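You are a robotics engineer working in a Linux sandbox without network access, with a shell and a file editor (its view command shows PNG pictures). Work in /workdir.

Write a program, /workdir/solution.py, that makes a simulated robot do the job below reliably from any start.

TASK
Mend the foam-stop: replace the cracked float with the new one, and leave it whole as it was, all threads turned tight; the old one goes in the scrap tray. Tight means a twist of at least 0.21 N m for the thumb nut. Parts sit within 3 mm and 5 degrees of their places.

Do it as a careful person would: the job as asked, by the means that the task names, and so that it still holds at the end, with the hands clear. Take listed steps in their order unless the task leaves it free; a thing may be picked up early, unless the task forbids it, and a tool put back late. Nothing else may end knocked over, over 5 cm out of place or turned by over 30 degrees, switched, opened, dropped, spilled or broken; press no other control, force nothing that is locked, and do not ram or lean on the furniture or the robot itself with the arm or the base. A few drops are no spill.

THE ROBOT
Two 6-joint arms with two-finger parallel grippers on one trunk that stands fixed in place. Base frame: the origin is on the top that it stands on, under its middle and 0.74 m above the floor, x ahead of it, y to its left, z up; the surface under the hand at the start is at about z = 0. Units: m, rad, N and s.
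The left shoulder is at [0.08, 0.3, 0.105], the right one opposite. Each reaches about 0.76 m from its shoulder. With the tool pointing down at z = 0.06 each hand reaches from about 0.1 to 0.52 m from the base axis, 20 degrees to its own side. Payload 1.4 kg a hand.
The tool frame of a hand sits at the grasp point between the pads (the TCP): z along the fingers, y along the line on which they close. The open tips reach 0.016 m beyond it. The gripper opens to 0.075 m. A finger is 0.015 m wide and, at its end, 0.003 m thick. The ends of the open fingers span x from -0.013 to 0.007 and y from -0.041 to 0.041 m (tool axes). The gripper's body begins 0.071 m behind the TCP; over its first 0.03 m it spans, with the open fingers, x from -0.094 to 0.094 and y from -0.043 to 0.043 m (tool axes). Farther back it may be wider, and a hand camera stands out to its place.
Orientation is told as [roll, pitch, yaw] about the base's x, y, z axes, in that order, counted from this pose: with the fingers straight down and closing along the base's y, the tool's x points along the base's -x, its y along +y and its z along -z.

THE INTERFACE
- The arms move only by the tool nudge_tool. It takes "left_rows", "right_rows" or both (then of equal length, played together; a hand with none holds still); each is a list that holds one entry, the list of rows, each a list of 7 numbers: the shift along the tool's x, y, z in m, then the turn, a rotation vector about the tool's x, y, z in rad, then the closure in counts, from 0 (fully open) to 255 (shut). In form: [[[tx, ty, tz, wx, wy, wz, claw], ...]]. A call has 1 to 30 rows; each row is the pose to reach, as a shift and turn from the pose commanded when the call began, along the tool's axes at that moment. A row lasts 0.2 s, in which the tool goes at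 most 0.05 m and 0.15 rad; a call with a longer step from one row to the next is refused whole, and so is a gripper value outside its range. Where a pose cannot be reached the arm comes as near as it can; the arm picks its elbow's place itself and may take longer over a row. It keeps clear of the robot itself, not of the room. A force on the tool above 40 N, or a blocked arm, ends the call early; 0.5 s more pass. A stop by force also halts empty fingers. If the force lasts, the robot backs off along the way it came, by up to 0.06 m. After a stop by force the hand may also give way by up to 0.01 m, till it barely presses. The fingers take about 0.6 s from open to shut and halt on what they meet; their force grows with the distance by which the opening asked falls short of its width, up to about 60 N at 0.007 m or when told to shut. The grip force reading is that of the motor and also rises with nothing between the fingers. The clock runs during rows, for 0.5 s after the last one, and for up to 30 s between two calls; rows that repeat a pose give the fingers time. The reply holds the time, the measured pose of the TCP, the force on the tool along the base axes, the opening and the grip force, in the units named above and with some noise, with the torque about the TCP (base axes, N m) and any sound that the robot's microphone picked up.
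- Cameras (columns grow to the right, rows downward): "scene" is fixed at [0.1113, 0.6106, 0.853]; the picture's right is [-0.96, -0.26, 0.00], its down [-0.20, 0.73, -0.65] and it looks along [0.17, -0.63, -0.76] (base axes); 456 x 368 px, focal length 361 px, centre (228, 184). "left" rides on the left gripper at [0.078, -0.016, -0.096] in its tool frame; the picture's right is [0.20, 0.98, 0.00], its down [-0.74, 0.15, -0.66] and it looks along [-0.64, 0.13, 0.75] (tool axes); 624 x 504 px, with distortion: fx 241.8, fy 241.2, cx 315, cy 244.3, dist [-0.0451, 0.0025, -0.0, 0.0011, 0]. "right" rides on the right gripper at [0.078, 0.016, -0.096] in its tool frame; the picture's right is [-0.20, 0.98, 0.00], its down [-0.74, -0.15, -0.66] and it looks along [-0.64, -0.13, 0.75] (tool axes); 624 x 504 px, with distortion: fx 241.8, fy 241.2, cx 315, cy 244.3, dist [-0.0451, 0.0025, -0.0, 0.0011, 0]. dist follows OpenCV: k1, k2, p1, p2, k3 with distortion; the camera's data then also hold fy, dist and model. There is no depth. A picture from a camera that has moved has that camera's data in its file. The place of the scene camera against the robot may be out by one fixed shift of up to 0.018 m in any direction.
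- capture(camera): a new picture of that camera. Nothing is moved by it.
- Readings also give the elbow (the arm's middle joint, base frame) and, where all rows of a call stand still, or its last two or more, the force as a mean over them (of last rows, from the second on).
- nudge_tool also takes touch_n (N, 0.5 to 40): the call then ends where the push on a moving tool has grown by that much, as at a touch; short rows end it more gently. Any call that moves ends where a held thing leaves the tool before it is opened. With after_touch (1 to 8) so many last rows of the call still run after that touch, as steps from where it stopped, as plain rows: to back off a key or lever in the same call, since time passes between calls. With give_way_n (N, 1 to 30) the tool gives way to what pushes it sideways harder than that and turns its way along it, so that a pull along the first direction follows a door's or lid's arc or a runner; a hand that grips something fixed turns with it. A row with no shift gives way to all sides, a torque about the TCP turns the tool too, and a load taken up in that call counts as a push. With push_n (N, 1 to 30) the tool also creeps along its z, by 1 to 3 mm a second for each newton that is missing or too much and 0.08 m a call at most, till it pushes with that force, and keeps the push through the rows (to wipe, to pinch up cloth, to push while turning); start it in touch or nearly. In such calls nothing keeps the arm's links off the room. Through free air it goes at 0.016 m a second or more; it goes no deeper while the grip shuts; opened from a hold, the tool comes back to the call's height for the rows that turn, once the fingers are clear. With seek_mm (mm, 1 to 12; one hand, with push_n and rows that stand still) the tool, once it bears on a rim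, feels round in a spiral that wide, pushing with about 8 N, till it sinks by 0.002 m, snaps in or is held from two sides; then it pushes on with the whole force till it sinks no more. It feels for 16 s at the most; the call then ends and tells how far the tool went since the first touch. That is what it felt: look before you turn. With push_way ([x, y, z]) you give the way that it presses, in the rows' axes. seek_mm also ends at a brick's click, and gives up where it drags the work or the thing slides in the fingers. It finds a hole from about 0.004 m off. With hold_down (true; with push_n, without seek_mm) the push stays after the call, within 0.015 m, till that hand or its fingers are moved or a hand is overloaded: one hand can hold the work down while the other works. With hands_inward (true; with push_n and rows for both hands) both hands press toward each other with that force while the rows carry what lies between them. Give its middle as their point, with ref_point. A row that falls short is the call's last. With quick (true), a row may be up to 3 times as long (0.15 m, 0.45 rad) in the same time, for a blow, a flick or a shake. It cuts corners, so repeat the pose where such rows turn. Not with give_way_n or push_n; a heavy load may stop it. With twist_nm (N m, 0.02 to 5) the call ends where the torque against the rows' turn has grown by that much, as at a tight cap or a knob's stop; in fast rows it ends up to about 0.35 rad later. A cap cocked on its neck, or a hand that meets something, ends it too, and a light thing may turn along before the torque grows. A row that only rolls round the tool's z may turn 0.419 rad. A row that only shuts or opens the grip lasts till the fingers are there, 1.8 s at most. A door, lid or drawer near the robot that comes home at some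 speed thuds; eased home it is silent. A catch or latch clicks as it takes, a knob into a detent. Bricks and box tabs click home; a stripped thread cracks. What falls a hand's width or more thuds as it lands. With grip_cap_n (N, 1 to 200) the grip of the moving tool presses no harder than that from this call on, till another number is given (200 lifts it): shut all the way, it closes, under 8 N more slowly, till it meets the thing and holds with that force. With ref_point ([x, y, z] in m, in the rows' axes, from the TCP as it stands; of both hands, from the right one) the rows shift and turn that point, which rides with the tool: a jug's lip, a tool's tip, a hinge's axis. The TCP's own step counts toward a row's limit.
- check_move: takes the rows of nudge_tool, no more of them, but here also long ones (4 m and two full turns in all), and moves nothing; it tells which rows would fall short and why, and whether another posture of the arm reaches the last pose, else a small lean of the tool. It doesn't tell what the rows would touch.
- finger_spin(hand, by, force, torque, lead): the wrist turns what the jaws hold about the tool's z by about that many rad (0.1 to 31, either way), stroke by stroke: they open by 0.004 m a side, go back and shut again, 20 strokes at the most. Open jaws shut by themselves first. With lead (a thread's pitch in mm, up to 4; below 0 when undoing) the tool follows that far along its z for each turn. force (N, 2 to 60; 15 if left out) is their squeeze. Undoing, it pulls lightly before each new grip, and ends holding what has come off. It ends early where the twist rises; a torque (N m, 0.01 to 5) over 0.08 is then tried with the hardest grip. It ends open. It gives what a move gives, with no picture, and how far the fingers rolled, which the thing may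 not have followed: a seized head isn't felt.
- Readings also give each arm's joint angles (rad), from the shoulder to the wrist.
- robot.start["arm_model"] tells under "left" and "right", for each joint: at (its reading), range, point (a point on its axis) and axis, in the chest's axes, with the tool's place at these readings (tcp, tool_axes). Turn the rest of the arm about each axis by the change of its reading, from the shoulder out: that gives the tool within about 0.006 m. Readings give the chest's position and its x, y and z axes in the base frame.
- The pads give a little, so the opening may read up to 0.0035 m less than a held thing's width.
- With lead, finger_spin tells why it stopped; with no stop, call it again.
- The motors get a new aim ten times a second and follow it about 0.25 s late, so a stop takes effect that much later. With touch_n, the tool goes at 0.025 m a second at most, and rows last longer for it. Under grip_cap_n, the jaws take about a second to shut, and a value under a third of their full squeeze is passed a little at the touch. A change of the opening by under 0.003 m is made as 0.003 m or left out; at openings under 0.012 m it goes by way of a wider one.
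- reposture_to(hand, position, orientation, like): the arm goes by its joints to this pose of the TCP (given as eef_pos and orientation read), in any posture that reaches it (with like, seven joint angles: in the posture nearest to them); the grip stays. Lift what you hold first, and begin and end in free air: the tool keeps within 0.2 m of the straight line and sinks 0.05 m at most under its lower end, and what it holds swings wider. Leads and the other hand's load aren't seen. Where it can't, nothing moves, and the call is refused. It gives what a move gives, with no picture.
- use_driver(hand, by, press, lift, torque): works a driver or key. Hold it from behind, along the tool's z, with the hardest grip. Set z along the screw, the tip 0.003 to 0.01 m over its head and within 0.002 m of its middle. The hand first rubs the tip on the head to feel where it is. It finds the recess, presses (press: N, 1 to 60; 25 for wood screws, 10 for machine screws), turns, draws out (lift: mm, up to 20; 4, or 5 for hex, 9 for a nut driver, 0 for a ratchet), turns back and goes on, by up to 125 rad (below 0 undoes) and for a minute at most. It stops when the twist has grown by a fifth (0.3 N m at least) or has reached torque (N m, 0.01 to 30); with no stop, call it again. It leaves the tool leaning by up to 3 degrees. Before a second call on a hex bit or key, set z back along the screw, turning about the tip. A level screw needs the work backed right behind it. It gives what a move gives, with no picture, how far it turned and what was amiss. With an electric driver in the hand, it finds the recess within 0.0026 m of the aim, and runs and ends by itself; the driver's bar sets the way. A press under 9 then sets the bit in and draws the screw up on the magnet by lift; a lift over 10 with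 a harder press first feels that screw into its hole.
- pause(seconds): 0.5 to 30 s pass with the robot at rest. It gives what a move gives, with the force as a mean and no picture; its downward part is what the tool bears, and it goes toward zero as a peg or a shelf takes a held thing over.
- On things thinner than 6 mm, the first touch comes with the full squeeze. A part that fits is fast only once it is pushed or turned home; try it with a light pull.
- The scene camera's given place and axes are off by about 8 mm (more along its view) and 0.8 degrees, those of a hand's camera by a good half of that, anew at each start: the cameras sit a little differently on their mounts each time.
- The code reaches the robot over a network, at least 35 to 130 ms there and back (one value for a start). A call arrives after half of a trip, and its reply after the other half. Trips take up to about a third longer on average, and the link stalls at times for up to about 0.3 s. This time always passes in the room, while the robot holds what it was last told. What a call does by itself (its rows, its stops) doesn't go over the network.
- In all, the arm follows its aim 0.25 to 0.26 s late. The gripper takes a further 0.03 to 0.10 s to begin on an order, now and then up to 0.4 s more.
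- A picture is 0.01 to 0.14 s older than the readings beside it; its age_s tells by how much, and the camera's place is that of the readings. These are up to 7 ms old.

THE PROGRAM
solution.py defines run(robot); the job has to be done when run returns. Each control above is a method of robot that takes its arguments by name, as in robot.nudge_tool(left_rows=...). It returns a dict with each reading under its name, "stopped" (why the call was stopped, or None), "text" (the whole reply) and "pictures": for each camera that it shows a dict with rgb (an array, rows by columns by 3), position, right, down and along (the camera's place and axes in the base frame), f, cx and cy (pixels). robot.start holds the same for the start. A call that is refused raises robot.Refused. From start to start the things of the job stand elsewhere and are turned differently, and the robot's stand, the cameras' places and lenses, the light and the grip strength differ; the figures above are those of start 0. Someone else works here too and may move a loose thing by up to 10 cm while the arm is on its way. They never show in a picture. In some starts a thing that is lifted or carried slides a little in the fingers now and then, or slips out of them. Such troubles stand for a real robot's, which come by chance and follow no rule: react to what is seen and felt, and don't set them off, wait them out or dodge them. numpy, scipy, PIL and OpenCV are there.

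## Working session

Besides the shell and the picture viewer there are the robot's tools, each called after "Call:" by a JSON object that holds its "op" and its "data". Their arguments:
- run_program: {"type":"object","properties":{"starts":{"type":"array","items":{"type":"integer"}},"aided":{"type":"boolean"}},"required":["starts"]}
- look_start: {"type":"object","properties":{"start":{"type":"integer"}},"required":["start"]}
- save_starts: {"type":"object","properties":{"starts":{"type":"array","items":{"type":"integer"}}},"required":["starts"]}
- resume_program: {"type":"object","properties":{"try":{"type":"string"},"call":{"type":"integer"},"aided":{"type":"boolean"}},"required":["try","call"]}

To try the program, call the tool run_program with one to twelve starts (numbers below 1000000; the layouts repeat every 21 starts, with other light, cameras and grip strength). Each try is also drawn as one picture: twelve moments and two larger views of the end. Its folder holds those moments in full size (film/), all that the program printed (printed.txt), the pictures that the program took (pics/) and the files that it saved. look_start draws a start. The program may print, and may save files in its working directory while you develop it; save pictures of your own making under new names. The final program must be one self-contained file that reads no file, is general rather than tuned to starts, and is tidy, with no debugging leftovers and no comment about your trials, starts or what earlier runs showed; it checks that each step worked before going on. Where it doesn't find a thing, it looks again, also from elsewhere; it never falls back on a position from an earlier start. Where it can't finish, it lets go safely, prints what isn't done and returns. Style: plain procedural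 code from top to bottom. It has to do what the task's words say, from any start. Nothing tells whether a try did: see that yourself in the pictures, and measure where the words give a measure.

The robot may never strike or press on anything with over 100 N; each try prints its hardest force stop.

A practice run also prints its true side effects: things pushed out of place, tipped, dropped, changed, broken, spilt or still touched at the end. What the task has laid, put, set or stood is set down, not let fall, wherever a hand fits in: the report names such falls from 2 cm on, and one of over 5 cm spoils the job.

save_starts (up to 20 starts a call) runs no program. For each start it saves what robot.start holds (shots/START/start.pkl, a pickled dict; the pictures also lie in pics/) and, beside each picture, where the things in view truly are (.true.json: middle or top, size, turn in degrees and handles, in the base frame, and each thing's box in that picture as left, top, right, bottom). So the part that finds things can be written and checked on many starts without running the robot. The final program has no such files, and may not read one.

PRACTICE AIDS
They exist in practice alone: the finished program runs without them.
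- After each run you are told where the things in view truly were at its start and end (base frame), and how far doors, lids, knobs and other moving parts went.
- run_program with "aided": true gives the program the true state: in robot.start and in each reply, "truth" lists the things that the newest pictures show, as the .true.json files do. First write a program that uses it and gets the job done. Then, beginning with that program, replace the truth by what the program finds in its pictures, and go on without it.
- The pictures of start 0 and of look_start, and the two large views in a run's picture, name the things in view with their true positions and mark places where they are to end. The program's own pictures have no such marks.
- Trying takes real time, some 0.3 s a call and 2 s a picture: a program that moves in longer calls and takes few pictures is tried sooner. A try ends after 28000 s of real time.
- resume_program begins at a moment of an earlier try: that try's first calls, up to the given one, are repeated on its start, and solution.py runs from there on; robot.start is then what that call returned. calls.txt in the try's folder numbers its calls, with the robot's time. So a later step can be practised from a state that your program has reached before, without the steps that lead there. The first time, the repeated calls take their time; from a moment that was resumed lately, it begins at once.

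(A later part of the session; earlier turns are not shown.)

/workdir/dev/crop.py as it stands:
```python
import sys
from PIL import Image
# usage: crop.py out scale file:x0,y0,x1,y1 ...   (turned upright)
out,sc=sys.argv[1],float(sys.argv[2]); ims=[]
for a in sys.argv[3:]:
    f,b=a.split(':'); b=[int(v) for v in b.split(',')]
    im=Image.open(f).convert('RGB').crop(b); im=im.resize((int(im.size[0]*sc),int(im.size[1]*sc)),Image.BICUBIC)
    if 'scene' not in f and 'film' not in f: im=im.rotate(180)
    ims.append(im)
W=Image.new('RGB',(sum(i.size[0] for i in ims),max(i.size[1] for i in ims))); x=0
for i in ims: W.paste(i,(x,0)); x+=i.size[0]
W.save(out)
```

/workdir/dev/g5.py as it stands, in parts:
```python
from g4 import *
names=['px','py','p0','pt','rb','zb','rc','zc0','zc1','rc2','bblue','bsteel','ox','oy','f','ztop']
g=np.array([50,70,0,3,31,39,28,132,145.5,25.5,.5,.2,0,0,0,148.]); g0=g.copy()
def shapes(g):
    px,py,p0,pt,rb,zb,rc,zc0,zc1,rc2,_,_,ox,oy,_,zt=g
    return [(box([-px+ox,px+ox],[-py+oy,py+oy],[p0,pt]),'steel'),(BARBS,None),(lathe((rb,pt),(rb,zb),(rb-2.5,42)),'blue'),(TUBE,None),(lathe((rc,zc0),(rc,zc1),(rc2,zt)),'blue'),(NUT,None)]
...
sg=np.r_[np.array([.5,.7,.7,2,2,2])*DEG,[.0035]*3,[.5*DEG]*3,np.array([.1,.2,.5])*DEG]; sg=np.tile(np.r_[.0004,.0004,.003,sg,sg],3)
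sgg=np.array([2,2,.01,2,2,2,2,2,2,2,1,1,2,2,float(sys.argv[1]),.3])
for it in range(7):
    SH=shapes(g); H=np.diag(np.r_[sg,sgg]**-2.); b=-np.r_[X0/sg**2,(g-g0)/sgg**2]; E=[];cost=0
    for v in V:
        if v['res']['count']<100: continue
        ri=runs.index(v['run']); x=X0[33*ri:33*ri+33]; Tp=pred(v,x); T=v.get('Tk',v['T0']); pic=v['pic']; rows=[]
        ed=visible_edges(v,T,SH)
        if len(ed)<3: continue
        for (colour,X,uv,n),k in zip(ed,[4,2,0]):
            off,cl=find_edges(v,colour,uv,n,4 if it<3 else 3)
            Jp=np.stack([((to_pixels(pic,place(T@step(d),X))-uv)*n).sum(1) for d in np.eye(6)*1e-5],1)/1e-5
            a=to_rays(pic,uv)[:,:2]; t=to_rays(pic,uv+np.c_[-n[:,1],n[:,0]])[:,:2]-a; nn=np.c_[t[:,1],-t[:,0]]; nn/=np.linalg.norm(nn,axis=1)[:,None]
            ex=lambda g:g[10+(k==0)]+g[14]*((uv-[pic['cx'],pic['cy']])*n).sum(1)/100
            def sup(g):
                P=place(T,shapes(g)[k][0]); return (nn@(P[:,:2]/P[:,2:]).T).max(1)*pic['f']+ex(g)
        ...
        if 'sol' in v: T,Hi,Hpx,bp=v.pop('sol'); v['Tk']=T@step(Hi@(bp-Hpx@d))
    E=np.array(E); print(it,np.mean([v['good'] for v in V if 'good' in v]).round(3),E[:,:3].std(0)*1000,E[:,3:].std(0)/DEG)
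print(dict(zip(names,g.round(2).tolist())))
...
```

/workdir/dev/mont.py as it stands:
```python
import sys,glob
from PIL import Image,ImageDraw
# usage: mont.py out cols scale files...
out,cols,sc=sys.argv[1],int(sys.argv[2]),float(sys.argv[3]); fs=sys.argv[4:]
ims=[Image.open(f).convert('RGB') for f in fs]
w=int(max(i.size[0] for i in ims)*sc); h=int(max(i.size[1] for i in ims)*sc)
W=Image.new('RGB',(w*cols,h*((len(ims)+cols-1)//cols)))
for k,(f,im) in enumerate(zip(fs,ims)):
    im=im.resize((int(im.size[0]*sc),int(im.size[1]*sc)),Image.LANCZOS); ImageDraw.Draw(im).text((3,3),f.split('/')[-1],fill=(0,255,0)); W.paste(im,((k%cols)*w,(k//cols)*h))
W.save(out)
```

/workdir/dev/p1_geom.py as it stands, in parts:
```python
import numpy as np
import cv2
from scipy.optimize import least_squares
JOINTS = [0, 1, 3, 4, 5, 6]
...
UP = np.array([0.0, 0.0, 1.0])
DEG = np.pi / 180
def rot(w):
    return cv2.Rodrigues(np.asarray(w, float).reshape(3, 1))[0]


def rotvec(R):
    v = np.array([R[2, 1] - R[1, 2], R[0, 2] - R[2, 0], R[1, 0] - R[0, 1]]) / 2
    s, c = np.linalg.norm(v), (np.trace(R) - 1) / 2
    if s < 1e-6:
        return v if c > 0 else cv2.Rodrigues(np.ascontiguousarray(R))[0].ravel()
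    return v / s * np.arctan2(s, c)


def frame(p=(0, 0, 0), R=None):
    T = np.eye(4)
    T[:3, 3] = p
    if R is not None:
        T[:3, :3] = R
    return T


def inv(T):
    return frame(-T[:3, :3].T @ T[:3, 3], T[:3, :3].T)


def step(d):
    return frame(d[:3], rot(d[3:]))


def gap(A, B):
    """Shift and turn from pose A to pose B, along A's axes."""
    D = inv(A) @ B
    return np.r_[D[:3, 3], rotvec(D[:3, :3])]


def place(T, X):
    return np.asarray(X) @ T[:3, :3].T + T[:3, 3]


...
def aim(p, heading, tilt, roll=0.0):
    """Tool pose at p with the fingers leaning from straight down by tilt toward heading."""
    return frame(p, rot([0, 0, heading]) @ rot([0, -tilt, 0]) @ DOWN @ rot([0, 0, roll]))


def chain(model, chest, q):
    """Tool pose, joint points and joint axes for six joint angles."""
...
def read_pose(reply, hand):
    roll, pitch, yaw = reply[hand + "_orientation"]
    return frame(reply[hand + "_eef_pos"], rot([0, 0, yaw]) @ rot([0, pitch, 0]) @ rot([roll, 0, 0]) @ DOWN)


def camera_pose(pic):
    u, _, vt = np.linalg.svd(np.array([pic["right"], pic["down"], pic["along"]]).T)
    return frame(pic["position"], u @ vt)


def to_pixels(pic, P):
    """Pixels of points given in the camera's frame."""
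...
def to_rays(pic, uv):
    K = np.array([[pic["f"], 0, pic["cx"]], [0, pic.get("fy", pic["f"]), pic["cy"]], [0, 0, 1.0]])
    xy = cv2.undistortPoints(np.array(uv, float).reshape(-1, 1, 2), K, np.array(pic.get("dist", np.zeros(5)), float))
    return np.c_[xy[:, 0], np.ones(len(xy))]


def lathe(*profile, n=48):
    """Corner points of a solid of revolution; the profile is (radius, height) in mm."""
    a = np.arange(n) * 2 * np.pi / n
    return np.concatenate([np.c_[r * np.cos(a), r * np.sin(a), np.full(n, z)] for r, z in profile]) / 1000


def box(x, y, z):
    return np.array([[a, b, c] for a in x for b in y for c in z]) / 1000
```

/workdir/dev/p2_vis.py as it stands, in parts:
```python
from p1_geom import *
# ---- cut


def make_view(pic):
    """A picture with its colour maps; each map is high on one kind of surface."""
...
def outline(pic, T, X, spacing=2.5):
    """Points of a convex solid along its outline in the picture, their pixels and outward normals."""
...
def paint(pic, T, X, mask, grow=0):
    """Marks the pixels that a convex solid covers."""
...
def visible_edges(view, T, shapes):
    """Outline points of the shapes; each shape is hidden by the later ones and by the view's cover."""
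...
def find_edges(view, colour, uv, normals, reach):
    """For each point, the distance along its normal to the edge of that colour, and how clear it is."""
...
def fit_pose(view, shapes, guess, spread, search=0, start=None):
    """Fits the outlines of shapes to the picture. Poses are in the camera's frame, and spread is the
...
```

View /tmp/m.png

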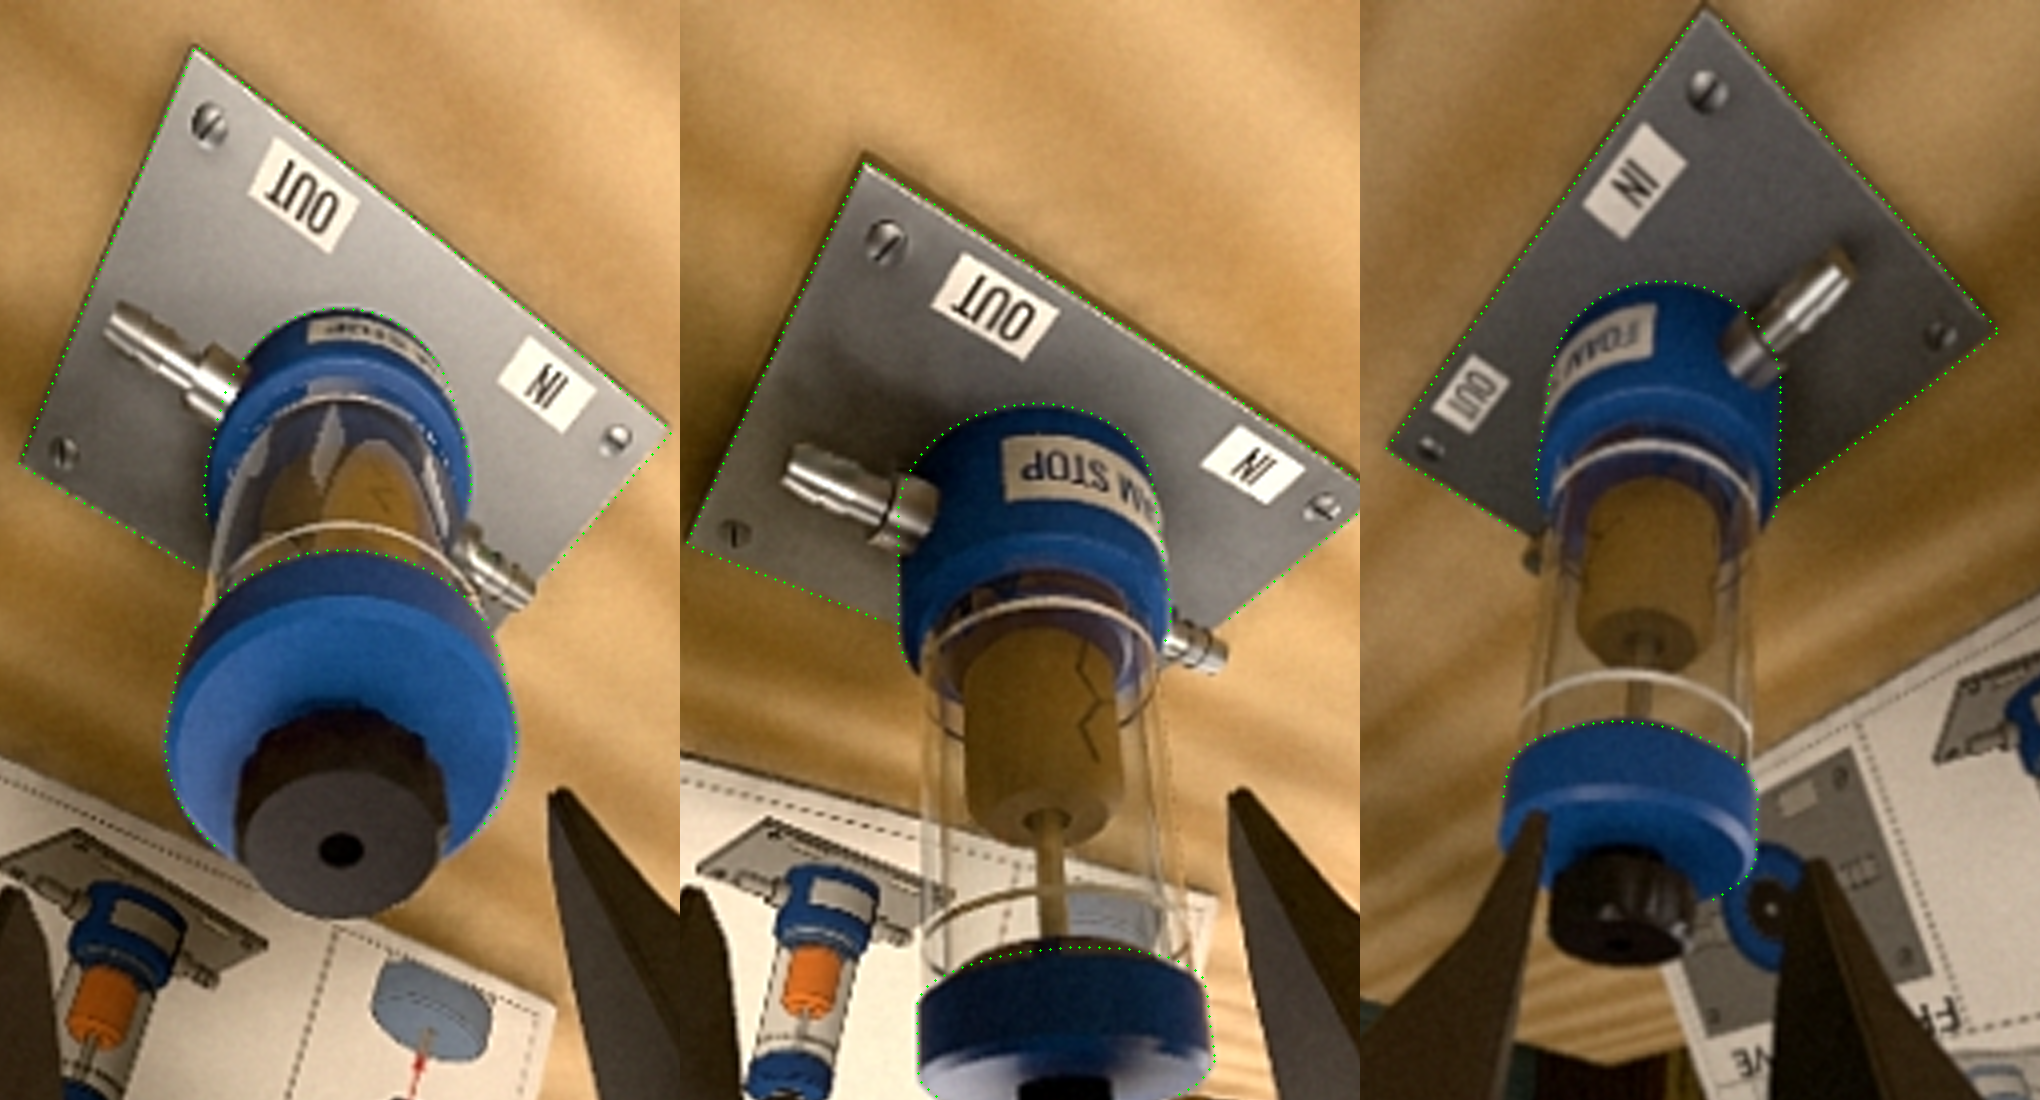

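```bash
cd /workdir/dev; cat > g6.py <<'E'
from g2 import *
rows=[]
for run,idx in [('003_start0',[25,3,4]),('003_start1',[28,31,32])]:
    start,log=pickle.load(open(f'../runs/{run}/log.pkl','rb')); ims=[]
    for i in idx:
        h,r,pic=log[i]; T=inv(camera_pose(pic))@read_pose(r,h); o=r[h+'_opening']/2; print(h,o*2,inv(T)[:3,3]*1000)
        im=cv2.resize(np.clip((pic['rgb']/255.)**.6*255,0,255).astype(np.uint8),None,fx=3.5,fy=3.5,interpolation=cv2.INTER_CUBIC)
        for s in (1,-1):
            for z in (16,0,-20):
                u=to_pixels(pic,place(T,np.array([[-.0075,s*o,z/1e3],[.0075,s*o,z/1e3]])))*3.5+1.25
                cv2.line(im,tuple(u[0].astype(int).tolist()),tuple(u[1].astype(int).tolist()),(0,255,0),1)
        ims.append(im[600:1150,770:1470])
    rows.append(np.hstack(ims))
Image.fromarray(np.vstack(rows)).resize((1680,880)).save('/tmp/m.png')
E
python3 g6.py
```

```text
right 0.075 [ 78.15  15.8  -96.36]
right 0.037 [ 78.36  15.65 -96.27]
right 0.0 [ 78.78  15.94 -95.99]
left 0.075 [ 78.47 -16.93 -96.03]
left 0.037 [ 78.08 -16.58 -95.69]
left 0.0 [ 77.97 -17.23 -95.73]
```

View /tmp/m.png

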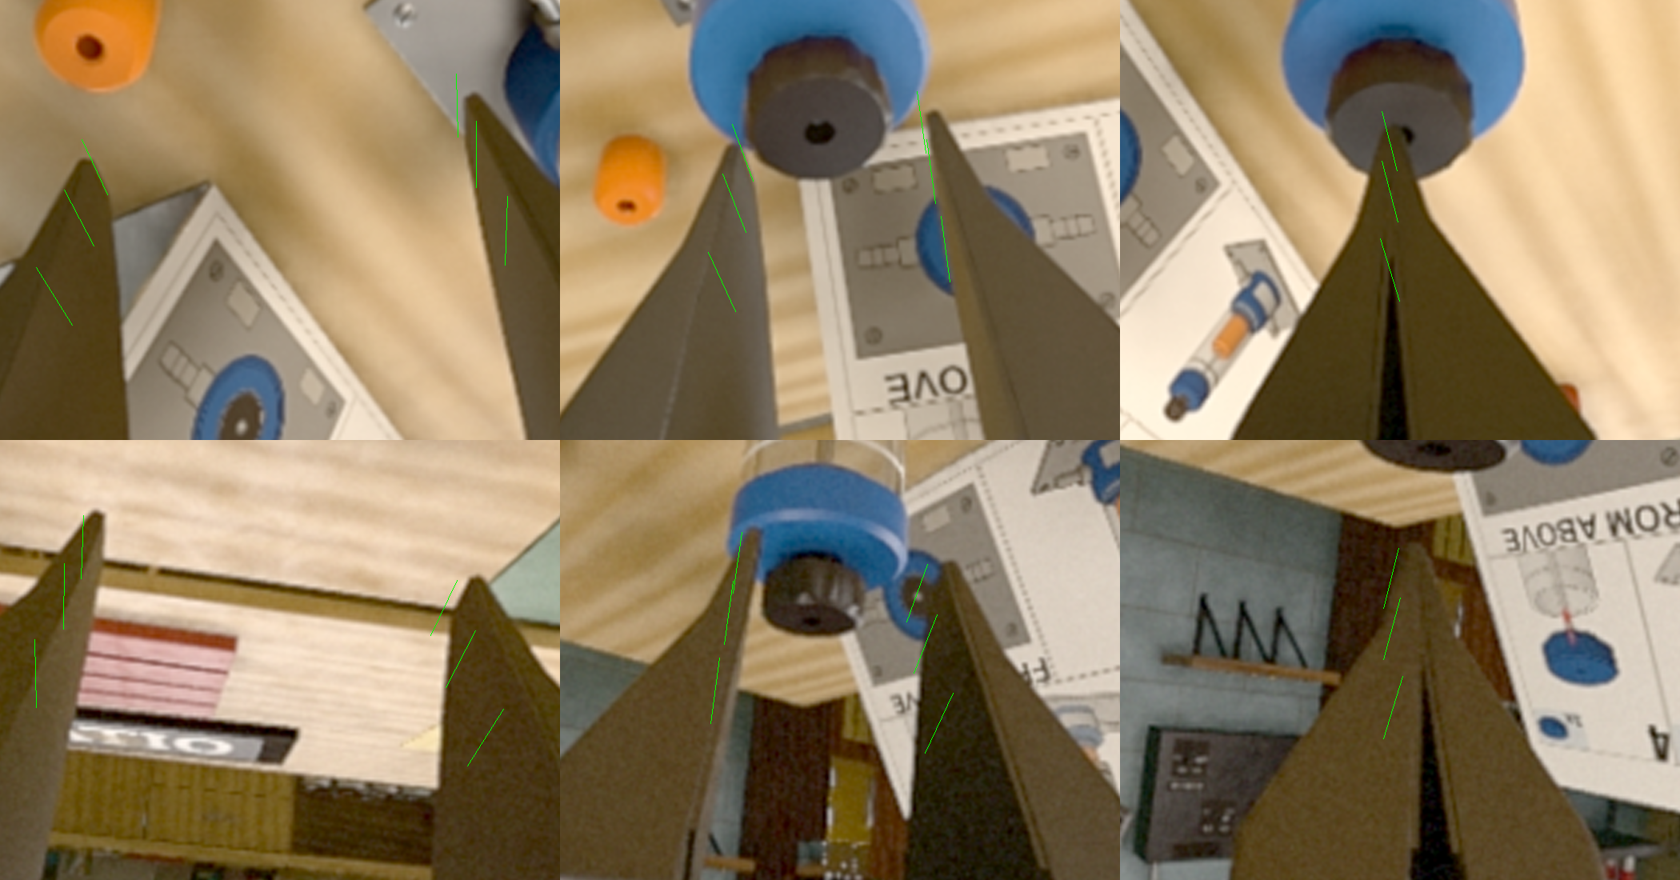

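```bash
cd /workdir/dev; python3 - <<'E'
s=open('g5.py').read()
s=s.replace("'f','ztop']","'f','ztop','xa','xb','y0','y1','xc','xd','y2','y3','zt','bdark']").replace(",0,0,0,148.]); g0",",0,0,0,148.,-4,4,0,3,-8,8,0,8,16,0]); g0")
s=s.replace("_,_,ox,oy,_,zt=g","_,_,ox,oy,_,zt=g[:16]").replace("[p0,pt]","[pt-.01,pt]")
s=s.replace("sgg=np.array([2,2,.01,2,2,2,2,2,2,2,1,1,2,2,float(sys.argv[1]),.3])","k=float(sys.argv[1]); sgg=np.array([k,k,.01,2,k,2,k,k,2,2,1,1,k,k,.001,k,3,3,2,2,3,3,2,3,.3,.3])")
s=s.replace("runs=[","""def tip(g,o,s):
    xa,xb,y0,y1,xc,xd,y2,y3,zt=g[16:25]
    return np.r_[box([xa,xb],[s*(o+y0),s*(o+y1)],[zt]),box([xc,xd],[s*(o+y2),s*(o+y3)],[-8])]
def mount(v,x):
    y=x[3:18] if v['h']=='right' else x[18:33]
    return inv(frame(y[6:9])@inv(v['tool'])@v['C']@frame(R=rot(y[9:12])))
runs=[""")
s=s.replace("        ed=visible_edges(v,T,SH)\n","""        if it>=2:
          Tm=mount(v,x); o=v['r'][v['h']+'_opening']*500
          for s_ in (1,-1) if o>5 else ():
            X,uv,n=outline(pic,Tm,tip(g,o,s_),1.5); ok=X[:,2]>-.003; X,uv,n=X[ok],uv[ok],n[ok]
            off,cl=find_edges(v,'dark',uv,n,6 if it<5 else 3); off-=g[25]
            Jx=np.zeros((len(X),99+G))
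            for j in list(range(9,15))+list(range(24,30)): Jx[:,33*ri+j]=((to_pixels(pic,place(mount(v,x+np.eye(33)[j]*1e-5),X))-uv)*n).sum(1)/1e-5
            a=to_rays(pic,uv)[:,:2]; t=to_rays(pic,uv+np.c_[-n[:,1],n[:,0]])[:,:2]-a; nn=np.c_[t[:,1],-t[:,0]]; nn/=np.linalg.norm(nn,axis=1)[:,None]
            def sup(g):
                P=place(Tm,tip(g,o,s_)); return (nn@(P[:,:2]/P[:,2:]).T).max(1)*pic['f']+g[25]
            Jx[:,99:]=np.stack([(sup(g+d)-sup(g-d))/2 for d in np.eye(G)*0.05],1)/0.05
            w=0.2*cl/(1+(off/(2 if it<5 else .7))**2)**1.5; H+=Jx.T@(Jx*w[:,None]); b+=Jx.T@(w*off); v['fg']=np.mean(np.abs(off[cl>.5])<.7) if (cl>.5).any() else 0
        ed=visible_edges(v,T,SH)\n""")
s=s.replace("range(7)","range(12)").replace("print(it,","it%3==2 and print(it,np.mean([v.get('fg',0) for v in V]).round(2),")
s=s[:s.index("ims=[]\nfor v in V")]+"""
ims=[]
for v in V:
    if v['i'] in (3,25,31):
        ri=runs.index(v['run']); Tm=mount(v,X0[33*ri:33*ri+33]); im=cv2.resize(v['pic']['rgb'],None,fx=3,fy=3,interpolation=cv2.INTER_CUBIC)
        for s_ in (1,-1):
            X,uv,n=outline(v['pic'],Tm,tip(g,v['r'][v['h']+'_opening']*500,s_),1.5)
            for u in uv[X[:,2]>-.003]: cv2.circle(im,tuple(int(round(a)) for a in u*3+1),1,(0,255,0),-1)
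        ims.append(im[520:820,660:1260])
Image.fromarray(np.vstack([np.hstack(ims[i:i+3]) for i in (0,3,6)])).save('/tmp/m%s.png'%sys.argv[1])
"""
open('g7.py','w').write(s)
E
(python3 g7.py 2 > /tmp/o1 &) ; sleep 1; time python3 g7.py 0.01; sleep 5; cat /tmp/o1
```

```text
2 0.18 0.864 [0.68 0.6  0.56] [0.08 0.08 0.13]
5 0.59 0.858 [0.68 0.57 0.49] [0.07 0.08 0.12]
8 0.58 0.856 [0.69 0.58 0.47] [0.06 0.07 0.13]
11 0.58 0.854 [0.69 0.58 0.47] [0.06 0.07 0.13]
{'px': 50.0, 'py': 70.0, 'p0': 0.0, 'pt': 3.33, 'rb': 31.01, 'zb': 40.95, 'rc': 27.99, 'zc0': 132.0, 'zc1': 145.95, 'rc2': 25.8, 'bblue': -0.16, 'bsteel': 0.11, 'ox': -0.01, 'oy': 0.04, 'f': 0.0, 'ztop': 148.0, 'xa': -8.55, 'xb': 5.42, 'y0': 0.69, 'y1': 2.93, 'xc': -13.5, 'xd': 6.44, 'y2': -0.63, 'y3': 7.75, 'zt': 15.86, 'bdark': -0.06}
[-0.09 -0.13 -7.07]
   dq [-0.02  0.55 -0.02  0.54 -0.12  0.67] cam [ 3.38 -0.63 -0.02] [-0.4   0.04 -0.11] flex [-0.07 -0.02  0.04]
   dq [ 0.11 -1.57  0.13 -1.67 -2.25 -2.08] cam [0.77 3.48 1.37] [-0.15  0.38  0.22] flex [0.13 0.12 0.2 ]
[ -2.68  -0.86 -15.54]
   dq [ 1.15  1.39 -0.33  1.76  3.25 -1.88] cam [ 1.29  0.49 -3.36] [-0.53 -0.05  0.17] flex [-0.1   0.04  0.  ]
   dq [ 0.68 -0.16 -0.94  0.06  0.6  -1.97] cam [-0.11 -4.28 -5.36] [-0.13  0.02  0.24] flex [0.13 0.13 0.17]
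[ 0.76  1.98 -1.46]
   dq [-0.28 -0.22  0.58  0.15 -1.55  1.  ] cam [-2.09  1.87 -4.51] [ 0.29 -0.11  0.24] flex [ 0.02 -0.09  0.14]
   dq [-0.61 -0.97 -0.21  0.49 -0.47  1.35] cam [ 2.82  0.39 -3.69] [-0.17  0.19 -0.13] flex [0.15 0.15 0.21]
2 0.18 0.862 [0.7  0.56 0.52] [0.08 0.08 0.12]
5 0.58 0.856 [0.73 0.54 0.46] [0.06 0.07 0.12]
8 0.55 0.85 [0.73 0.55 0.45] [0.06 0.07 0.12]
11 0.56 0.85 [0.73 0.55 0.45] [0.06 0.07 0.12]
{'px': 50.15, 'py': 70.39, 'p0': 0.0, 'pt': 3.07, 'rb': 31.34, 'zb': 40.01, 'rc': 28.12, 'zc0': 131.71, 'zc1': 145.94, 'rc2': 25.94, 'bblue': -0.33, 'bsteel': -0.03, 'ox': -0.29, 'oy': 0.64, 'f': 0.0, 'ztop': 148.07, 'xa': -8.57, 'xb': 5.42, 'y0': 0.73, 'y1': 2.89, 'xc': -13.38, 'xd': 6.87, 'y2': -0.63, 'y3': 7.67, 'zt': 15.82, 'bdark': -0.06}
[-0.18 -0.17 -6.89]
   dq [-0.15  0.46 -0.19  0.5  -0.31  0.53] cam [ 3.45 -0.59 -0.22] [-0.38  0.02 -0.08] flex [-0.05  0.04  0.02]
   dq [ 0.1  -1.7   0.12 -1.51 -2.28 -2.1 ] cam [0.96 3.4  1.27] [-0.2  0.4  0.2] flex [0.13 0.14 0.14]
[ -2.68  -0.86 -15.13]
   dq [ 1.02  1.25 -0.41  1.67  3.06 -2.02] cam [ 1.36  0.52 -3.53] [-0.53 -0.06  0.19] flex [-0.08  0.08  0.02]
   dq [ 0.67 -0.28 -0.88  0.2   0.65 -1.93] cam [ 0.14 -4.15 -5.5 ] [-0.18 -0.04  0.21] flex [0.12 0.14 0.13]
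[ 0.71  1.92 -2.07]
   dq [-0.41 -0.39  0.33  0.08 -1.71  0.88] cam [-1.99  1.96 -4.69] [ 0.29 -0.15  0.3 ] flex [ 0.06 -0.02  0.19]
   dq [-0.6  -1.14 -0.29  0.65 -0.44  1.33] cam [ 2.84  0.46 -3.94] [-0.12  0.18 -0.17] flex [0.16 0.18 0.1 ]
real	0m41.051s
user	0m35.179s
sys	0m1.595s
```

View /tmp/m0.01.png

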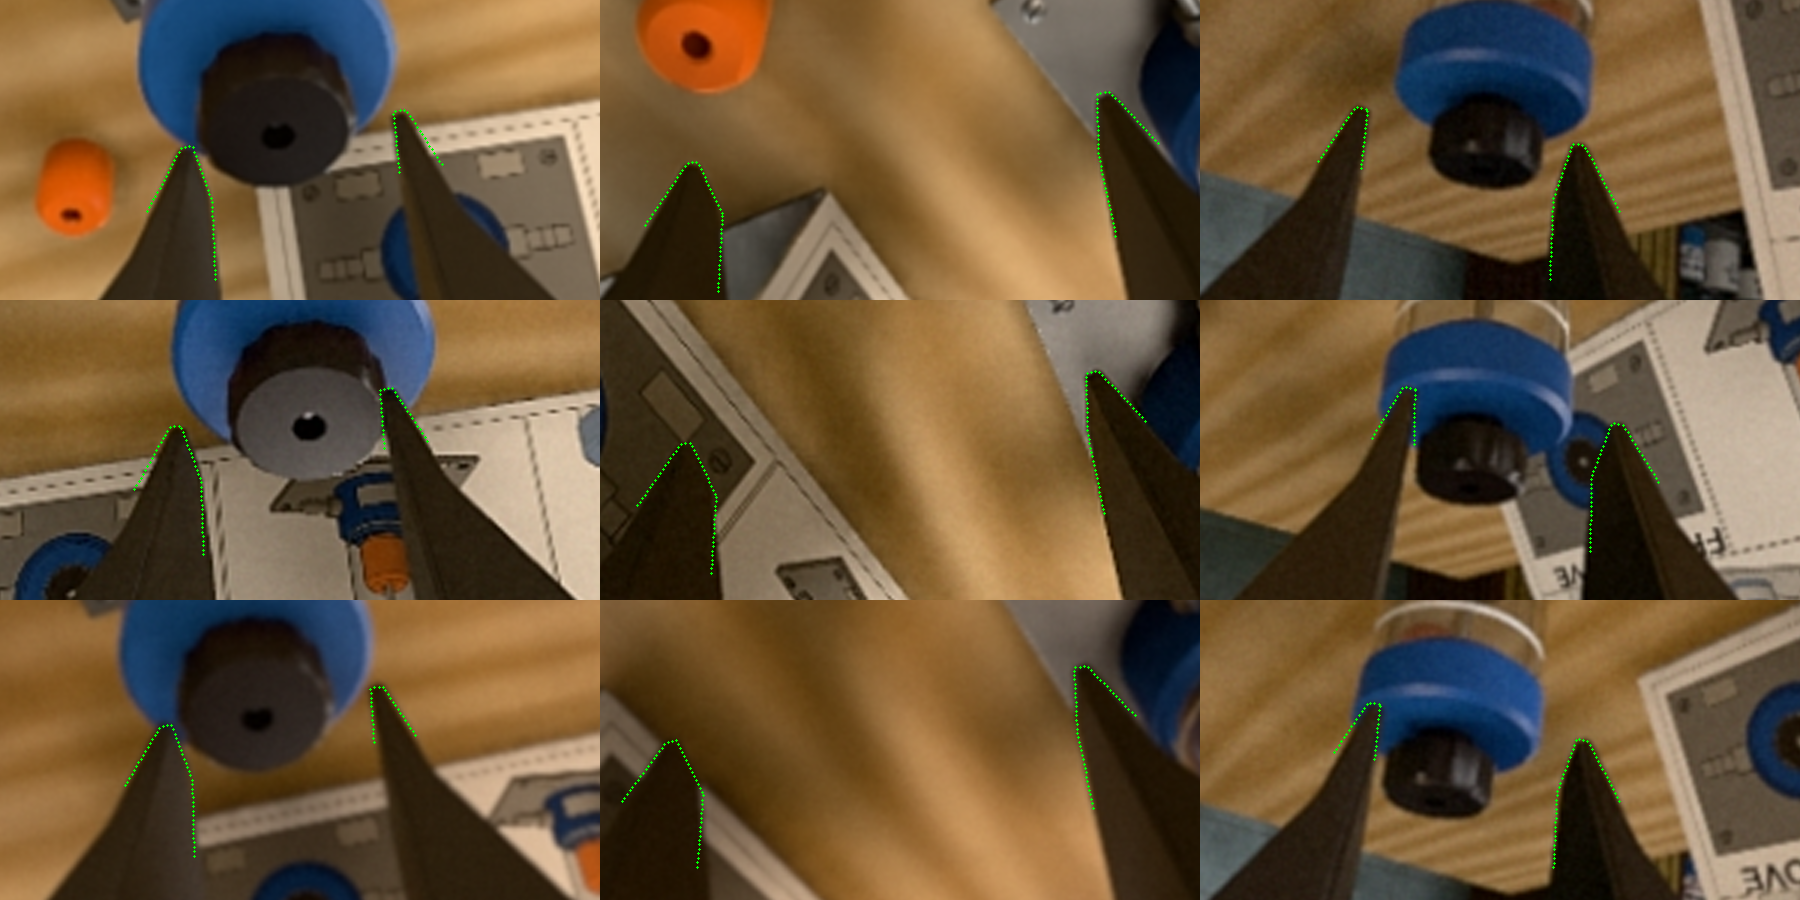

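```bash
cd /workdir/dev
cat > p3_arm.py <<'E'
from p2_vis import *
# ---- cut

# Shapes of the foam-stop, with the origin on its axis at the table top.
PLATE = box([-50, 50], [-70, 70], [3.2, 3.3])
BARBS = box([-6, 6], [-62, 62], [16, 30])
BODY = lathe((31, 3.3), (31, 40.5), (29, 42))
TUBE = lathe((26.5, 42), (26.5, 132))
LID = lathe((28, 132), (28, 146), (25.8, 148))
KNOB = lathe((16, 156), (16, 168))
WHOLE = [(PLATE, "steel"), (BARBS, None), (BODY, "blue"), (TUBE, None), (LID, "blue"), (KNOB, None)]
BARE = [(PLATE, "steel"), (BARBS, None), (BODY, "blue")]

# What is unknown of an arm: joint zeros, camera shift and turn, sag of three joints, place of its foot.
ARM_DOUBT = np.r_[np.array([0.7, 0.8, 0.8, 2, 2, 2]) * DEG, [0.0035] * 3, [0.4 * DEG] * 3,
                  np.array([0.06, 0.1, 0.2]) * DEG, [0.0015] * 3]
USUAL_SAG = np.array([0.05, 0.08, 0.15]) * DEG
PLAY = np.array([0.13, 0.04, 0.04, 0.04, 0.04, 0.04]) * DEG
SLOT = {"right": slice(3, 21), "left": slice(21, 39)}


class GiveUp(Exception):
    pass


def new_job(robot):
    return SimpleNamespace(robot=robot, reply=robot.start, model=robot.start["arm_model"],
                           chest=np.array(robot.start["chest position"]), claw={"left": 0, "right": 0},
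                           fix=np.zeros(39), doubt=np.r_[0.03, 0.03, 0.1, ARM_DOUBT, ARM_DOUBT], sightings=[],
                           cov=np.diag(np.r_[0.03, 0.03, 0.1, ARM_DOUBT, ARM_DOUBT] ** 2), unit=np.eye(4))


def joints(job, hand):
    return np.array(job.reply[hand + "_joint angles"])[JOINTS]


def posture(job, hand, q):
    """Joint points, joint axes and the rough load on each joint."""
    T, points, axes = chain(job.model[hand], job.chest, q)
    weights = [(1, (points[1] + points[2]) / 2, 14), (2, (points[2] + points[3]) / 2, 10), (3, points[4], 4),
               (4, points[5], 3), (5, 0.7 * points[5] + 0.3 * T[:3, 3], 7)]
    load = [sum(np.cross(c - points[j], -w * UP) @ axes[j] for k, c, w in weights if k >= j) for j in (1, 2, 3)]
    return points, axes, np.array(load)


def bend(stance, turns):
    T = np.eye(4)
    for p, a, turn in zip(stance[0], stance[1], turns):
        R = rot(a * turn)
        T = T @ frame(p - R @ p, R)
    return T


def correction(stance, fix):
    """Takes a pose as read to the true one."""
    turns = fix[:6].copy()
    turns[1:4] += (USUAL_SAG + fix[12:15]) * stance[2]
    return frame(fix[15:18]) @ bend(stance, turns)


def tool(job, hand):
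    return correction(posture(job, hand, joints(job, hand)), job.fix[SLOT[hand]]) @ read_pose(job.reply, hand)


def mount(shot, fix):
    return frame(fix[6:9]) @ shot["mount"] @ frame(R=rot(fix[9:12]))


def unit_pose(job, fix=None):
    fix = job.fix if fix is None else fix
    return frame([fix[0], fix[1], 0]) @ job.unit @ frame(R=rot([0, 0, fix[2]]))


def camera(job, shot, fix=None):
    own = (job.fix if fix is None else fix)[SLOT[shot["hand"]]]
    return correction(shot["stance"], own) @ shot["read"] @ mount(shot, own)


def predict(job, shot, what, fix):
    """Where the foam-stop or the hand's own tool should lie in the camera's frame."""
    if what == "tool":
        return inv(mount(shot, fix[SLOT[shot["hand"]]]))
    return inv(camera(job, shot, fix)) @ unit_pose(job, fix)


def slope(job, shot, what):
    T, J = predict(job, shot, what, job.fix), np.zeros((6, len(job.fix)))
    own = np.arange(len(job.fix))[SLOT[shot["hand"]]]
    for k in own[6:12] if what == "tool" else np.r_[0, 1, 2, own]:
        fix = job.fix.copy()
        fix[k] += 1e-5
        J[:, k] = gap(T, predict(job, shot, what, fix)) / 1e-5
    return T, J


def play_cov(job, shot, what):
    """Scatter from picture to picture that no calibration removes."""
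    cov = np.diag([1.5e-4] * 3 + [0.001] * 3) ** 2
    if what == "tool":
        return cov
    U = unit_pose(job)
    J = np.array([gap(U, bend(shot["stance"], d) @ U) for d in np.eye(6) * 1e-4]).T / 1e-4
    return cov + J @ np.diag(PLAY ** 2) @ J.T


def calibrate(job):
    """Fits both arms' errors and the foam-stop's place to all sightings so far."""
    for _ in range(2):
        H = np.diag(job.doubt ** -2.0)
        b = -job.fix / job.doubt ** 2
        for shot, what, seen, weight in job.sightings:
            T, J = slope(job, shot, what)
            miss = gap(T, seen)
            weight = weight / (1 + miss @ weight @ miss / 40) if shot.get("known") else weight
            H += J.T @ weight @ J
            b += J.T @ weight @ miss
        job.fix = job.fix + np.linalg.solve(H, b)
    for sighting in job.sightings:
        sighting[0]["known"] = True
    job.cov = np.linalg.inv(H)


def finger_shapes(opening):
    o = opening * 500
    tips = [np.r_[box([-8.5, 5.4], [s * (o + 0.7), s * (o + 2.9)], [15.9]),
                  box([-13.5, 6.5], [s * (o - 0.6), s * (o + 7.7)], [-8])] for s in (1, -1)]
    roots = [np.r_[box([-13.5, 6.5], [s * (o - 0.6), s * (o + 7.7)], [-8]),
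                   box([-24, 18], [s * (o - 1), s * (o + 32)], [-70])] for s in (1, -1)]
    return tips, roots + [box([-30, 25], [-60, 60], [-110, -70])]


def look(job, hand):
    pic = job.robot.capture(camera=hand)["pictures"][hand]
    read = read_pose(job.reply, hand)
    view = make_view(pic)
    view["shot"] = {"hand": hand, "read": read, "mount": inv(read) @ camera_pose(pic),
                    "stance": posture(job, hand, joints(job, hand))}
    view["opening"] = job.reply[hand + "_opening"]
    return refresh(job, view)


def refresh(job, view):
    """Puts the present calibration into a view: the camera's true pose and the pixels that the hand hides."""
    view["camera"] = camera(job, view["shot"])
    view["tool"] = predict(job, view["shot"], "tool", job.fix)
    view["hidden"] = np.zeros(view["rgb"].shape[:2], np.uint8)
    for X in sum(finger_shapes(view["opening"]), []):
        paint(view["pic"], view["tool"], X, view["hidden"], 2)
    return view


def sight(job, view, what, shapes, least=80):
    """Fits the foam-stop or the fingertips in a view and, where the fit is good, calibrates with it."""
    shot = view["shot"]
    T, J = slope(job, shot, what)
    noise = play_cov(job, shot, what)
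    cov = J @ job.cov @ J.T + noise
    wide = np.sqrt(np.trace(cov[:3, :3])) > 0.003
    fit = fit_pose(view, shapes, T, 2 * cov, search=(12 if what == "tool" else 30) if wide else 0)
    dbg(view, fit, what)
    if fit["count"] < least or fit["share"] < 0.55:
        return None
    own = np.linalg.inv(fit["info"] + np.eye(6) * 100)
    job.sightings.append((shot, what, fit["T"] @ step(own @ fit["pull"]), np.linalg.inv(3 * own + noise)))
    calibrate(job)
    refresh(job, view)
    return fit


def sight_fingers(job, view):
    tips, roots = finger_shapes(view["opening"])
    hidden = np.zeros_like(view["hidden"])
    for X in tips:
        paint(view["pic"], view["tool"], np.r_[X[4:], X[4:] + [0, 0, 0.002], X[4:] * [1, 1, 5]], hidden, 3)
    fit = sight(job, dict(view, hidden=hidden), "tool", [(X, "dark") for X in tips], least=30)
    refresh(job, view)
    return fit


def solve_joints(job, hand, T, q=None):
    """Joint angles that come nearest to a pose as read, and how far they stay from it."""
    model = job.model[hand]
    low, high = np.array(model["range"])[JOINTS].T
    q = joints(job, hand) if q is None else q
    for _ in range(30):
        now, points, axes = chain(model, job.chest, q)
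        miss = np.r_[T[:3, 3] - now[:3, 3], 0.2 * rotvec(T[:3, :3] @ now[:3, :3].T)]
        if np.linalg.norm(miss) < 2e-5:
            break
        J = np.r_[np.cross(axes, now[:3, 3] - points).T, 0.2 * axes.T]
        d = J.T @ np.linalg.solve(J @ J.T + 1e-5 * np.eye(6), miss)
        q = np.clip(q + d * min(1, 0.4 / np.abs(d).max()), low + 0.004, high - 0.004)
    return q, np.linalg.norm(miss)


def as_read(job, hand, T, q=None):
    """The reading at which the tool truly has pose T, its joint angles and its shortfall."""
    read = T
    for _ in range(3):
        q, short = solve_joints(job, hand, read, q)
        read = inv(correction(posture(job, hand, q), job.fix[SLOT[hand]])) @ T
    return read, q, short


def reachable(job, hand, T):
    return as_read(job, hand, T)[2] < 3e-4


def send(job, hand, rows, **options):
    job.reply = job.robot.nudge_tool(**{hand + "_rows": [rows]}, **options)
    job.claw[hand] = rows[-1][6]
    return job.reply["stopped"]


def move(job, hand, goal, pace=0.025, claw=None, **options):
    """Goes in a straight line to a true pose; pace is the length of a row. Returns why it stopped, or None."""
    claw = job.claw[hand] if claw is None else claw
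    while True:
        here, read, q = tool(job, hand), read_pose(job.reply, hand), joints(job, hand)
        d = gap(here, goal)
        n = int(max(1, np.ceil(np.linalg.norm(d[:3]) / pace), np.ceil(np.linalg.norm(d[3:]) / 0.09)))
        rows = []
        for k in range(1, min(n, 28) + 1):
            T, q, _ = as_read(job, hand, here @ step(d * k / n), q)
            rows.append([*map(float, gap(read, T)), claw])
        stopped = send(job, hand, rows, **options)
        if stopped or n <= 28:
            return stopped


def settle(job, hand, goal, within=0.0007, tries=4, **options):
    """Goes to a pose and trims what the joints' friction leaves over."""
    for _ in range(tries):
        stopped = move(job, hand, goal, **options)
        d = gap(tool(job, hand), goal)
        if stopped or (np.linalg.norm(d[:3]) < within and np.linalg.norm(d[3:]) < within * 12):
            return stopped
    return None


def set_claw(job, hand, claw, **options):
    send(job, hand, [[0, 0, 0, 0, 0, 0, claw]] * 2, **options)
    return job.reply[hand + "_opening"]


def claw_for(opening):
    return int(np.clip(round(255 * (1 - opening / 0.075)), 0, 255))


def heading_to(job, hand, p):
    foot = np.array(job.model[hand]["point"][0]) + job.chest
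    return np.arctan2(p[1] - foot[1], p[0] - foot[0])


def facing(job, hand, p, tilt, back=0.0, side=0.0, turn=0.0, roll=0.0):
    """Tool pose near p that leans away from the arm's foot; back and side are as seen from there."""
    h = heading_to(job, hand, p)
    return aim(np.asarray(p) + rot([0, 0, h]) @ [-back, side, 0], h + turn, tilt, roll)
E
cat > dbg.py <<'E'
import pickle
np.set_printoptions(precision=2, suppress=True, linewidth=200)
DBG = {"n": 0}


def log(*a):
    with open("log.txt", "a") as f:
        print(*a, file=f)


def dbg(view, fits, name):
    DBG["n"] += 1
    fits = fits if isinstance(fits, list) else [fits]
    im = cv2.resize(view["pic"]["rgb"], None, fx=2, fy=2, interpolation=cv2.INTER_CUBIC)
    for r in fits:
        if "dbg" in r:
            for u, g in zip(*r["dbg"][:2]):
                cv2.circle(im, tuple(int(round(v)) for v in u * 2 + 0.5), 1, (0, 255, 0) if g else (255, 0, 255), -1)
    cv2.imwrite("d%03d_%s.jpg" % (DBG["n"], name.replace(" ", "_")), im[..., ::-1])
    log("  fit", DBG["n"], name, [(round(float(r["share"]), 2), r["count"]) for r in fits])


def truth(job, *names):
    for t in job.reply.get("truth", []):
        if t["name"] in names and "centre" in t:
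            log("     TRUE", t["name"], t["centre"], "yaw", t["yaw"], "tilt", t["tilt"])


def state(job, hand, note=""):
    T = tool(job, hand)
    r = job.reply
    log("t=%.0f" % r["t"], note, hand, T[:3, 3] * 1000, "tilt %.1f" % (np.arccos(-T[2, 2]) / DEG), "y_z %.1f" % (T[2, 1] / DEG), "open", r[hand + "_opening"],
        "grip", r[hand + "_grasp_force"], "F", r[hand + "_force"], "M", r[hand + "_moment"], r["stopped"])


def extra(job):
    std = ("t:", "left_", "right_", "chest", "left joints", "right joints")
    log("     TEXT", [l for l in job.reply["text"].split("\n") if not l.startswith(std)])
E
cat > build.py <<'E'
import sys
out=open('/workdir/dev/p1_geom.py').read().replace('import numpy as np\n','from types import SimpleNamespace\n\nimport numpy as np\n',1)
for f in ['p2_vis.py','p3_arm.py']+sys.argv[1:]:
    s=open('/workdir/dev/'+f).read(); out+=s.split('# ---- cut\n')[-1]
out+='\n\n'+open('/workdir/dev/dbg.py').read()
open('/workdir/solution.py','w').write(out); compile(out,'solution.py','exec')
E
cat > e1.py <<'E'

def calib(job,hand,views):
    for z,tilt,back,side,turn,roll in views:
        F=unit_pose(job)[:3,3]
        move(job,hand,facing(job,hand,F+[0,0,z],tilt*DEG,back,side,turn*DEG,roll*DEG))
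        v=look(job,hand); sight_fingers(job,v); sight(job,v,'unit',WHOLE)
    y=job.fix[SLOT[hand]]; log(hand,'unit',job.fix[:3]*1000,'dq',y[:6]/DEG,'cam',y[6:9]*1000,y[9:12]/DEG,'flex',y[12:15]/DEG,'foot',y[15:]*1000)

def run(robot):
    job=new_job(robot); T={t['name']:t for t in robot.start['truth']}
    job.unit=frame([*T['thumb nut']['centre'][:2],0]); job.doubt[:3]=[.002,.002,.01]; job.cov=np.diag(job.doubt**2)
    h='right'
    move(job,h,aim([0.25,-0.3,0.21],0,0.35))
    calib(job,h,[(.21,22,.05,0,0,0),(.14,30,.07,0,0,0),(.13,5,.07,0,0,-30),(.2,15,.03,0,0,40),(.195,10,0,0,0,-40),(.195,10,0,0,0,0)])
    F=unit_pose(job)[:3,3]
    for tilt in np.arange(0,12,.5):
        if reachable(job,h,facing(job,h,F+[0,0,.17],tilt*DEG)): break
    log('tilt',tilt)
    G=facing(job,h,F+[0,0,.162],tilt*DEG)@frame([0,0,-.006])
    settle(job,h,G,claw=claw_for(.05)); state(job,h,'at nut')
    v=look(job,h); sight(job,v,'unit',WHOLE); state(job,h,'at nut')
    for k in range(6):
        job.reply=robot.finger_spin(hand=h,by=-6.28,force=30,torque=0.6,lead=-1.0); state(job,h,'spin'); extra(job)
        look(job,h); truth(job,'thumb nut')
        if job.reply[h+'_opening']<.034: break
    log(job.reply['text'])
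E
python3 build.py e1.py
```

```text
(no output)
```

Call:
{"op": "run_program", "data": {"starts": [0], "aided": true}}

```text
start 0: the program ran to its end; ended at 251 s after 27 calls; force stops 0; side effects: none; picture: runs/004_start0/film.png
truly, at the start (base frame, m): new float middle [0.405, -0.279, 0.02], turned 111.0 degrees; clear chamber middle [0.295, -0.152, 0.087], turned -90.0 degrees; chamber cover middle [0.295, -0.152, 0.136], turned -90.0 degrees; thumb nut middle [0.295, -0.152, 0.158], turned -90.0 degrees; cracked float middle [0.295, -0.152, 0.07], turned -90.0 degrees; scrap tray top [0.457, 0.327, 0.004], turned -115.0 degrees; scrap tray middle [0.457, 0.327, 0.015], turned -115.0 degrees; cup of pale blue paint middle [0.155, 0.128, 0.045], turned -78.0 degrees; leaflet middle [0.575, -0.016, 0.133], turned -103.0 degrees
truly, at the end (base frame, m): new float middle [0.405, -0.279, 0.02], turned 111.0 degrees; clear chamber middle [0.295, -0.152, 0.087], turned -90.0 degrees; chamber cover middle [0.295, -0.152, 0.137], turned -90.0 degrees; thumb nut middle [0.295, -0.152, 0.164], turned -97.0 degrees; cracked float middle [0.295, -0.152, 0.07], turned -90.0 degrees; scrap tray top [0.457, 0.327, 0.004], turned -115.0 degrees; scrap tray middle [0.457, 0.327, 0.015], turned -115.0 degrees; cup of pale blue paint middle [0.155, 0.128, 0.045], turned -78.0 degrees; leaflet middle [0.575, -0.016, 0.133], turned -103.0 degrees
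```

```bash
cd /workdir; cat $(ls -d runs/* | tail -1)/log.txt | grep -v '^left_\|^chest'
```

```text
  fit 1 tool [(0.85, 40)]
  fit 2 unit [(0.84, 217)]
  fit 3 tool [(0.91, 50)]
  fit 4 unit [(0.8, 220)]
  fit 5 tool [(0.87, 46)]
  fit 6 unit [(0.76, 176)]
  fit 7 tool [(0.87, 45)]
  fit 8 unit [(0.85, 222)]
  fit 9 tool [(0.85, 46)]
  fit 10 unit [(0.86, 248)]
  fit 11 tool [(0.87, 46)]
  fit 12 unit [(0.86, 255)]
right unit [-0.42 -0.27 -0.67] dq [ 0.06 -0.29  0.08  0.1   0.02  0.57] cam [ 2.9  -1.16 -0.69] [ 0.01  0.2  -0.11] flex [-0.03 -0.01 -0.02] foot [ 0.24  0.15 -0.2 ]
tilt 0.0
t=19 at nut right [ 294.4  -151.98  168.24] tilt 0.5 y_z 0.1 open 0.0501 grip 0.1 F [0.3, -0.5, 0.3] M [-0.01, -0.01, 0.03] None
  fit 13 unit [(0.85, 229)]
t=19 at nut right [ 294.41 -151.83  168.37] tilt 0.5 y_z 0.1 open 0.0501 grip 0.1 F [0.3, -0.5, 0.3] M [-0.01, -0.01, 0.03] None
t=54 spin right [ 295.1  -151.11  171.05] tilt 1.5 y_z 0.8 open 0.0479 grip 0.0 F [0.1, -0.6, -0.1] M [-0.01, -0.02, 0.02] None
     TEXT ['fingers rolled: -6.283', 'strokes: 4']
     TRUE thumb nut [0.295, -0.152, 0.159] yaw -93.0 tilt 0
t=91 spin right [ 294.21 -151.79  172.84] tilt 1.9 y_z 1.1 open 0.0482 grip 0.1 F [-0.3, -0.2, -0.7] M [0.02, -0.01, 0.0] None
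     TEXT ['fingers rolled: -6.283', 'strokes: 4']
     TRUE thumb nut [0.295, -0.152, 0.16] yaw -94.0 tilt 0
t=127 spin right [ 294.9  -151.28  174.83] tilt 2.4 y_z 1.4 open 0.0482 grip 0.0 F [0.1, 0.3, 0.5] M [-0.05, -0.01, -0.03] None
     TEXT ['fingers rolled: -6.283', 'strokes: 4']
     TRUE thumb nut [0.295, -0.152, 0.161] yaw -96.0 tilt 0
t=165 spin right [ 294.41 -152.17  176.42] tilt 2.7 y_z 1.7 open 0.0482 grip 0.1 F [0.3, 0.0, 0.6] M [-0.03, 0.02, 0.0] None
     TEXT ['fingers rolled: -6.283', 'strokes: 4']
     TRUE thumb nut [0.295, -0.152, 0.162] yaw -97.0 tilt 0
t=211 spin right [ 294.91 -151.95  179.22] tilt 3.3 y_z 2.2 open 0.072 grip 0.0 F [0.2, 0.3, 0.2] M [-0.03, 0.0, 0.01] None
     TEXT ['fingers rolled: -6.283', 'strokes: 4']
     TRUE thumb nut [0.295, -0.152, 0.163] yaw -97.0 tilt 0
t=251 spin right [ 293.3  -152.54  180.6 ] tilt 4.2 y_z 2.9 open 0.0482 grip 0.1 F [-0.4, 0.3, 0.5] M [0.02, 0.0, 0.03] None
     TEXT ['fingers rolled: -6.283', 'strokes: 4']
     TRUE thumb nut [0.295, -0.152, 0.164] yaw -97.0 tilt 0
t: 250.8
right_eef_pos: [0.2952, -0.1524, 0.1814]
right_orientation: [0.052, -0.058, 0.391]
right_force: [-0.4, 0.3, 0.5]
right_mean force: [0.04, -0.18, 0.01]
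right_moment: [0.02, 0.0, 0.03]
right_opening: 0.0482
right_grasp_force: 0.1
right_joint angles: [0.513, 0.154, 0.0, 1.428, 1.497, 1.525, 0.122]
right_elbow: [0.1119, -0.2699, 0.3661]
fingers rolled: -6.283
strokes: 4
```

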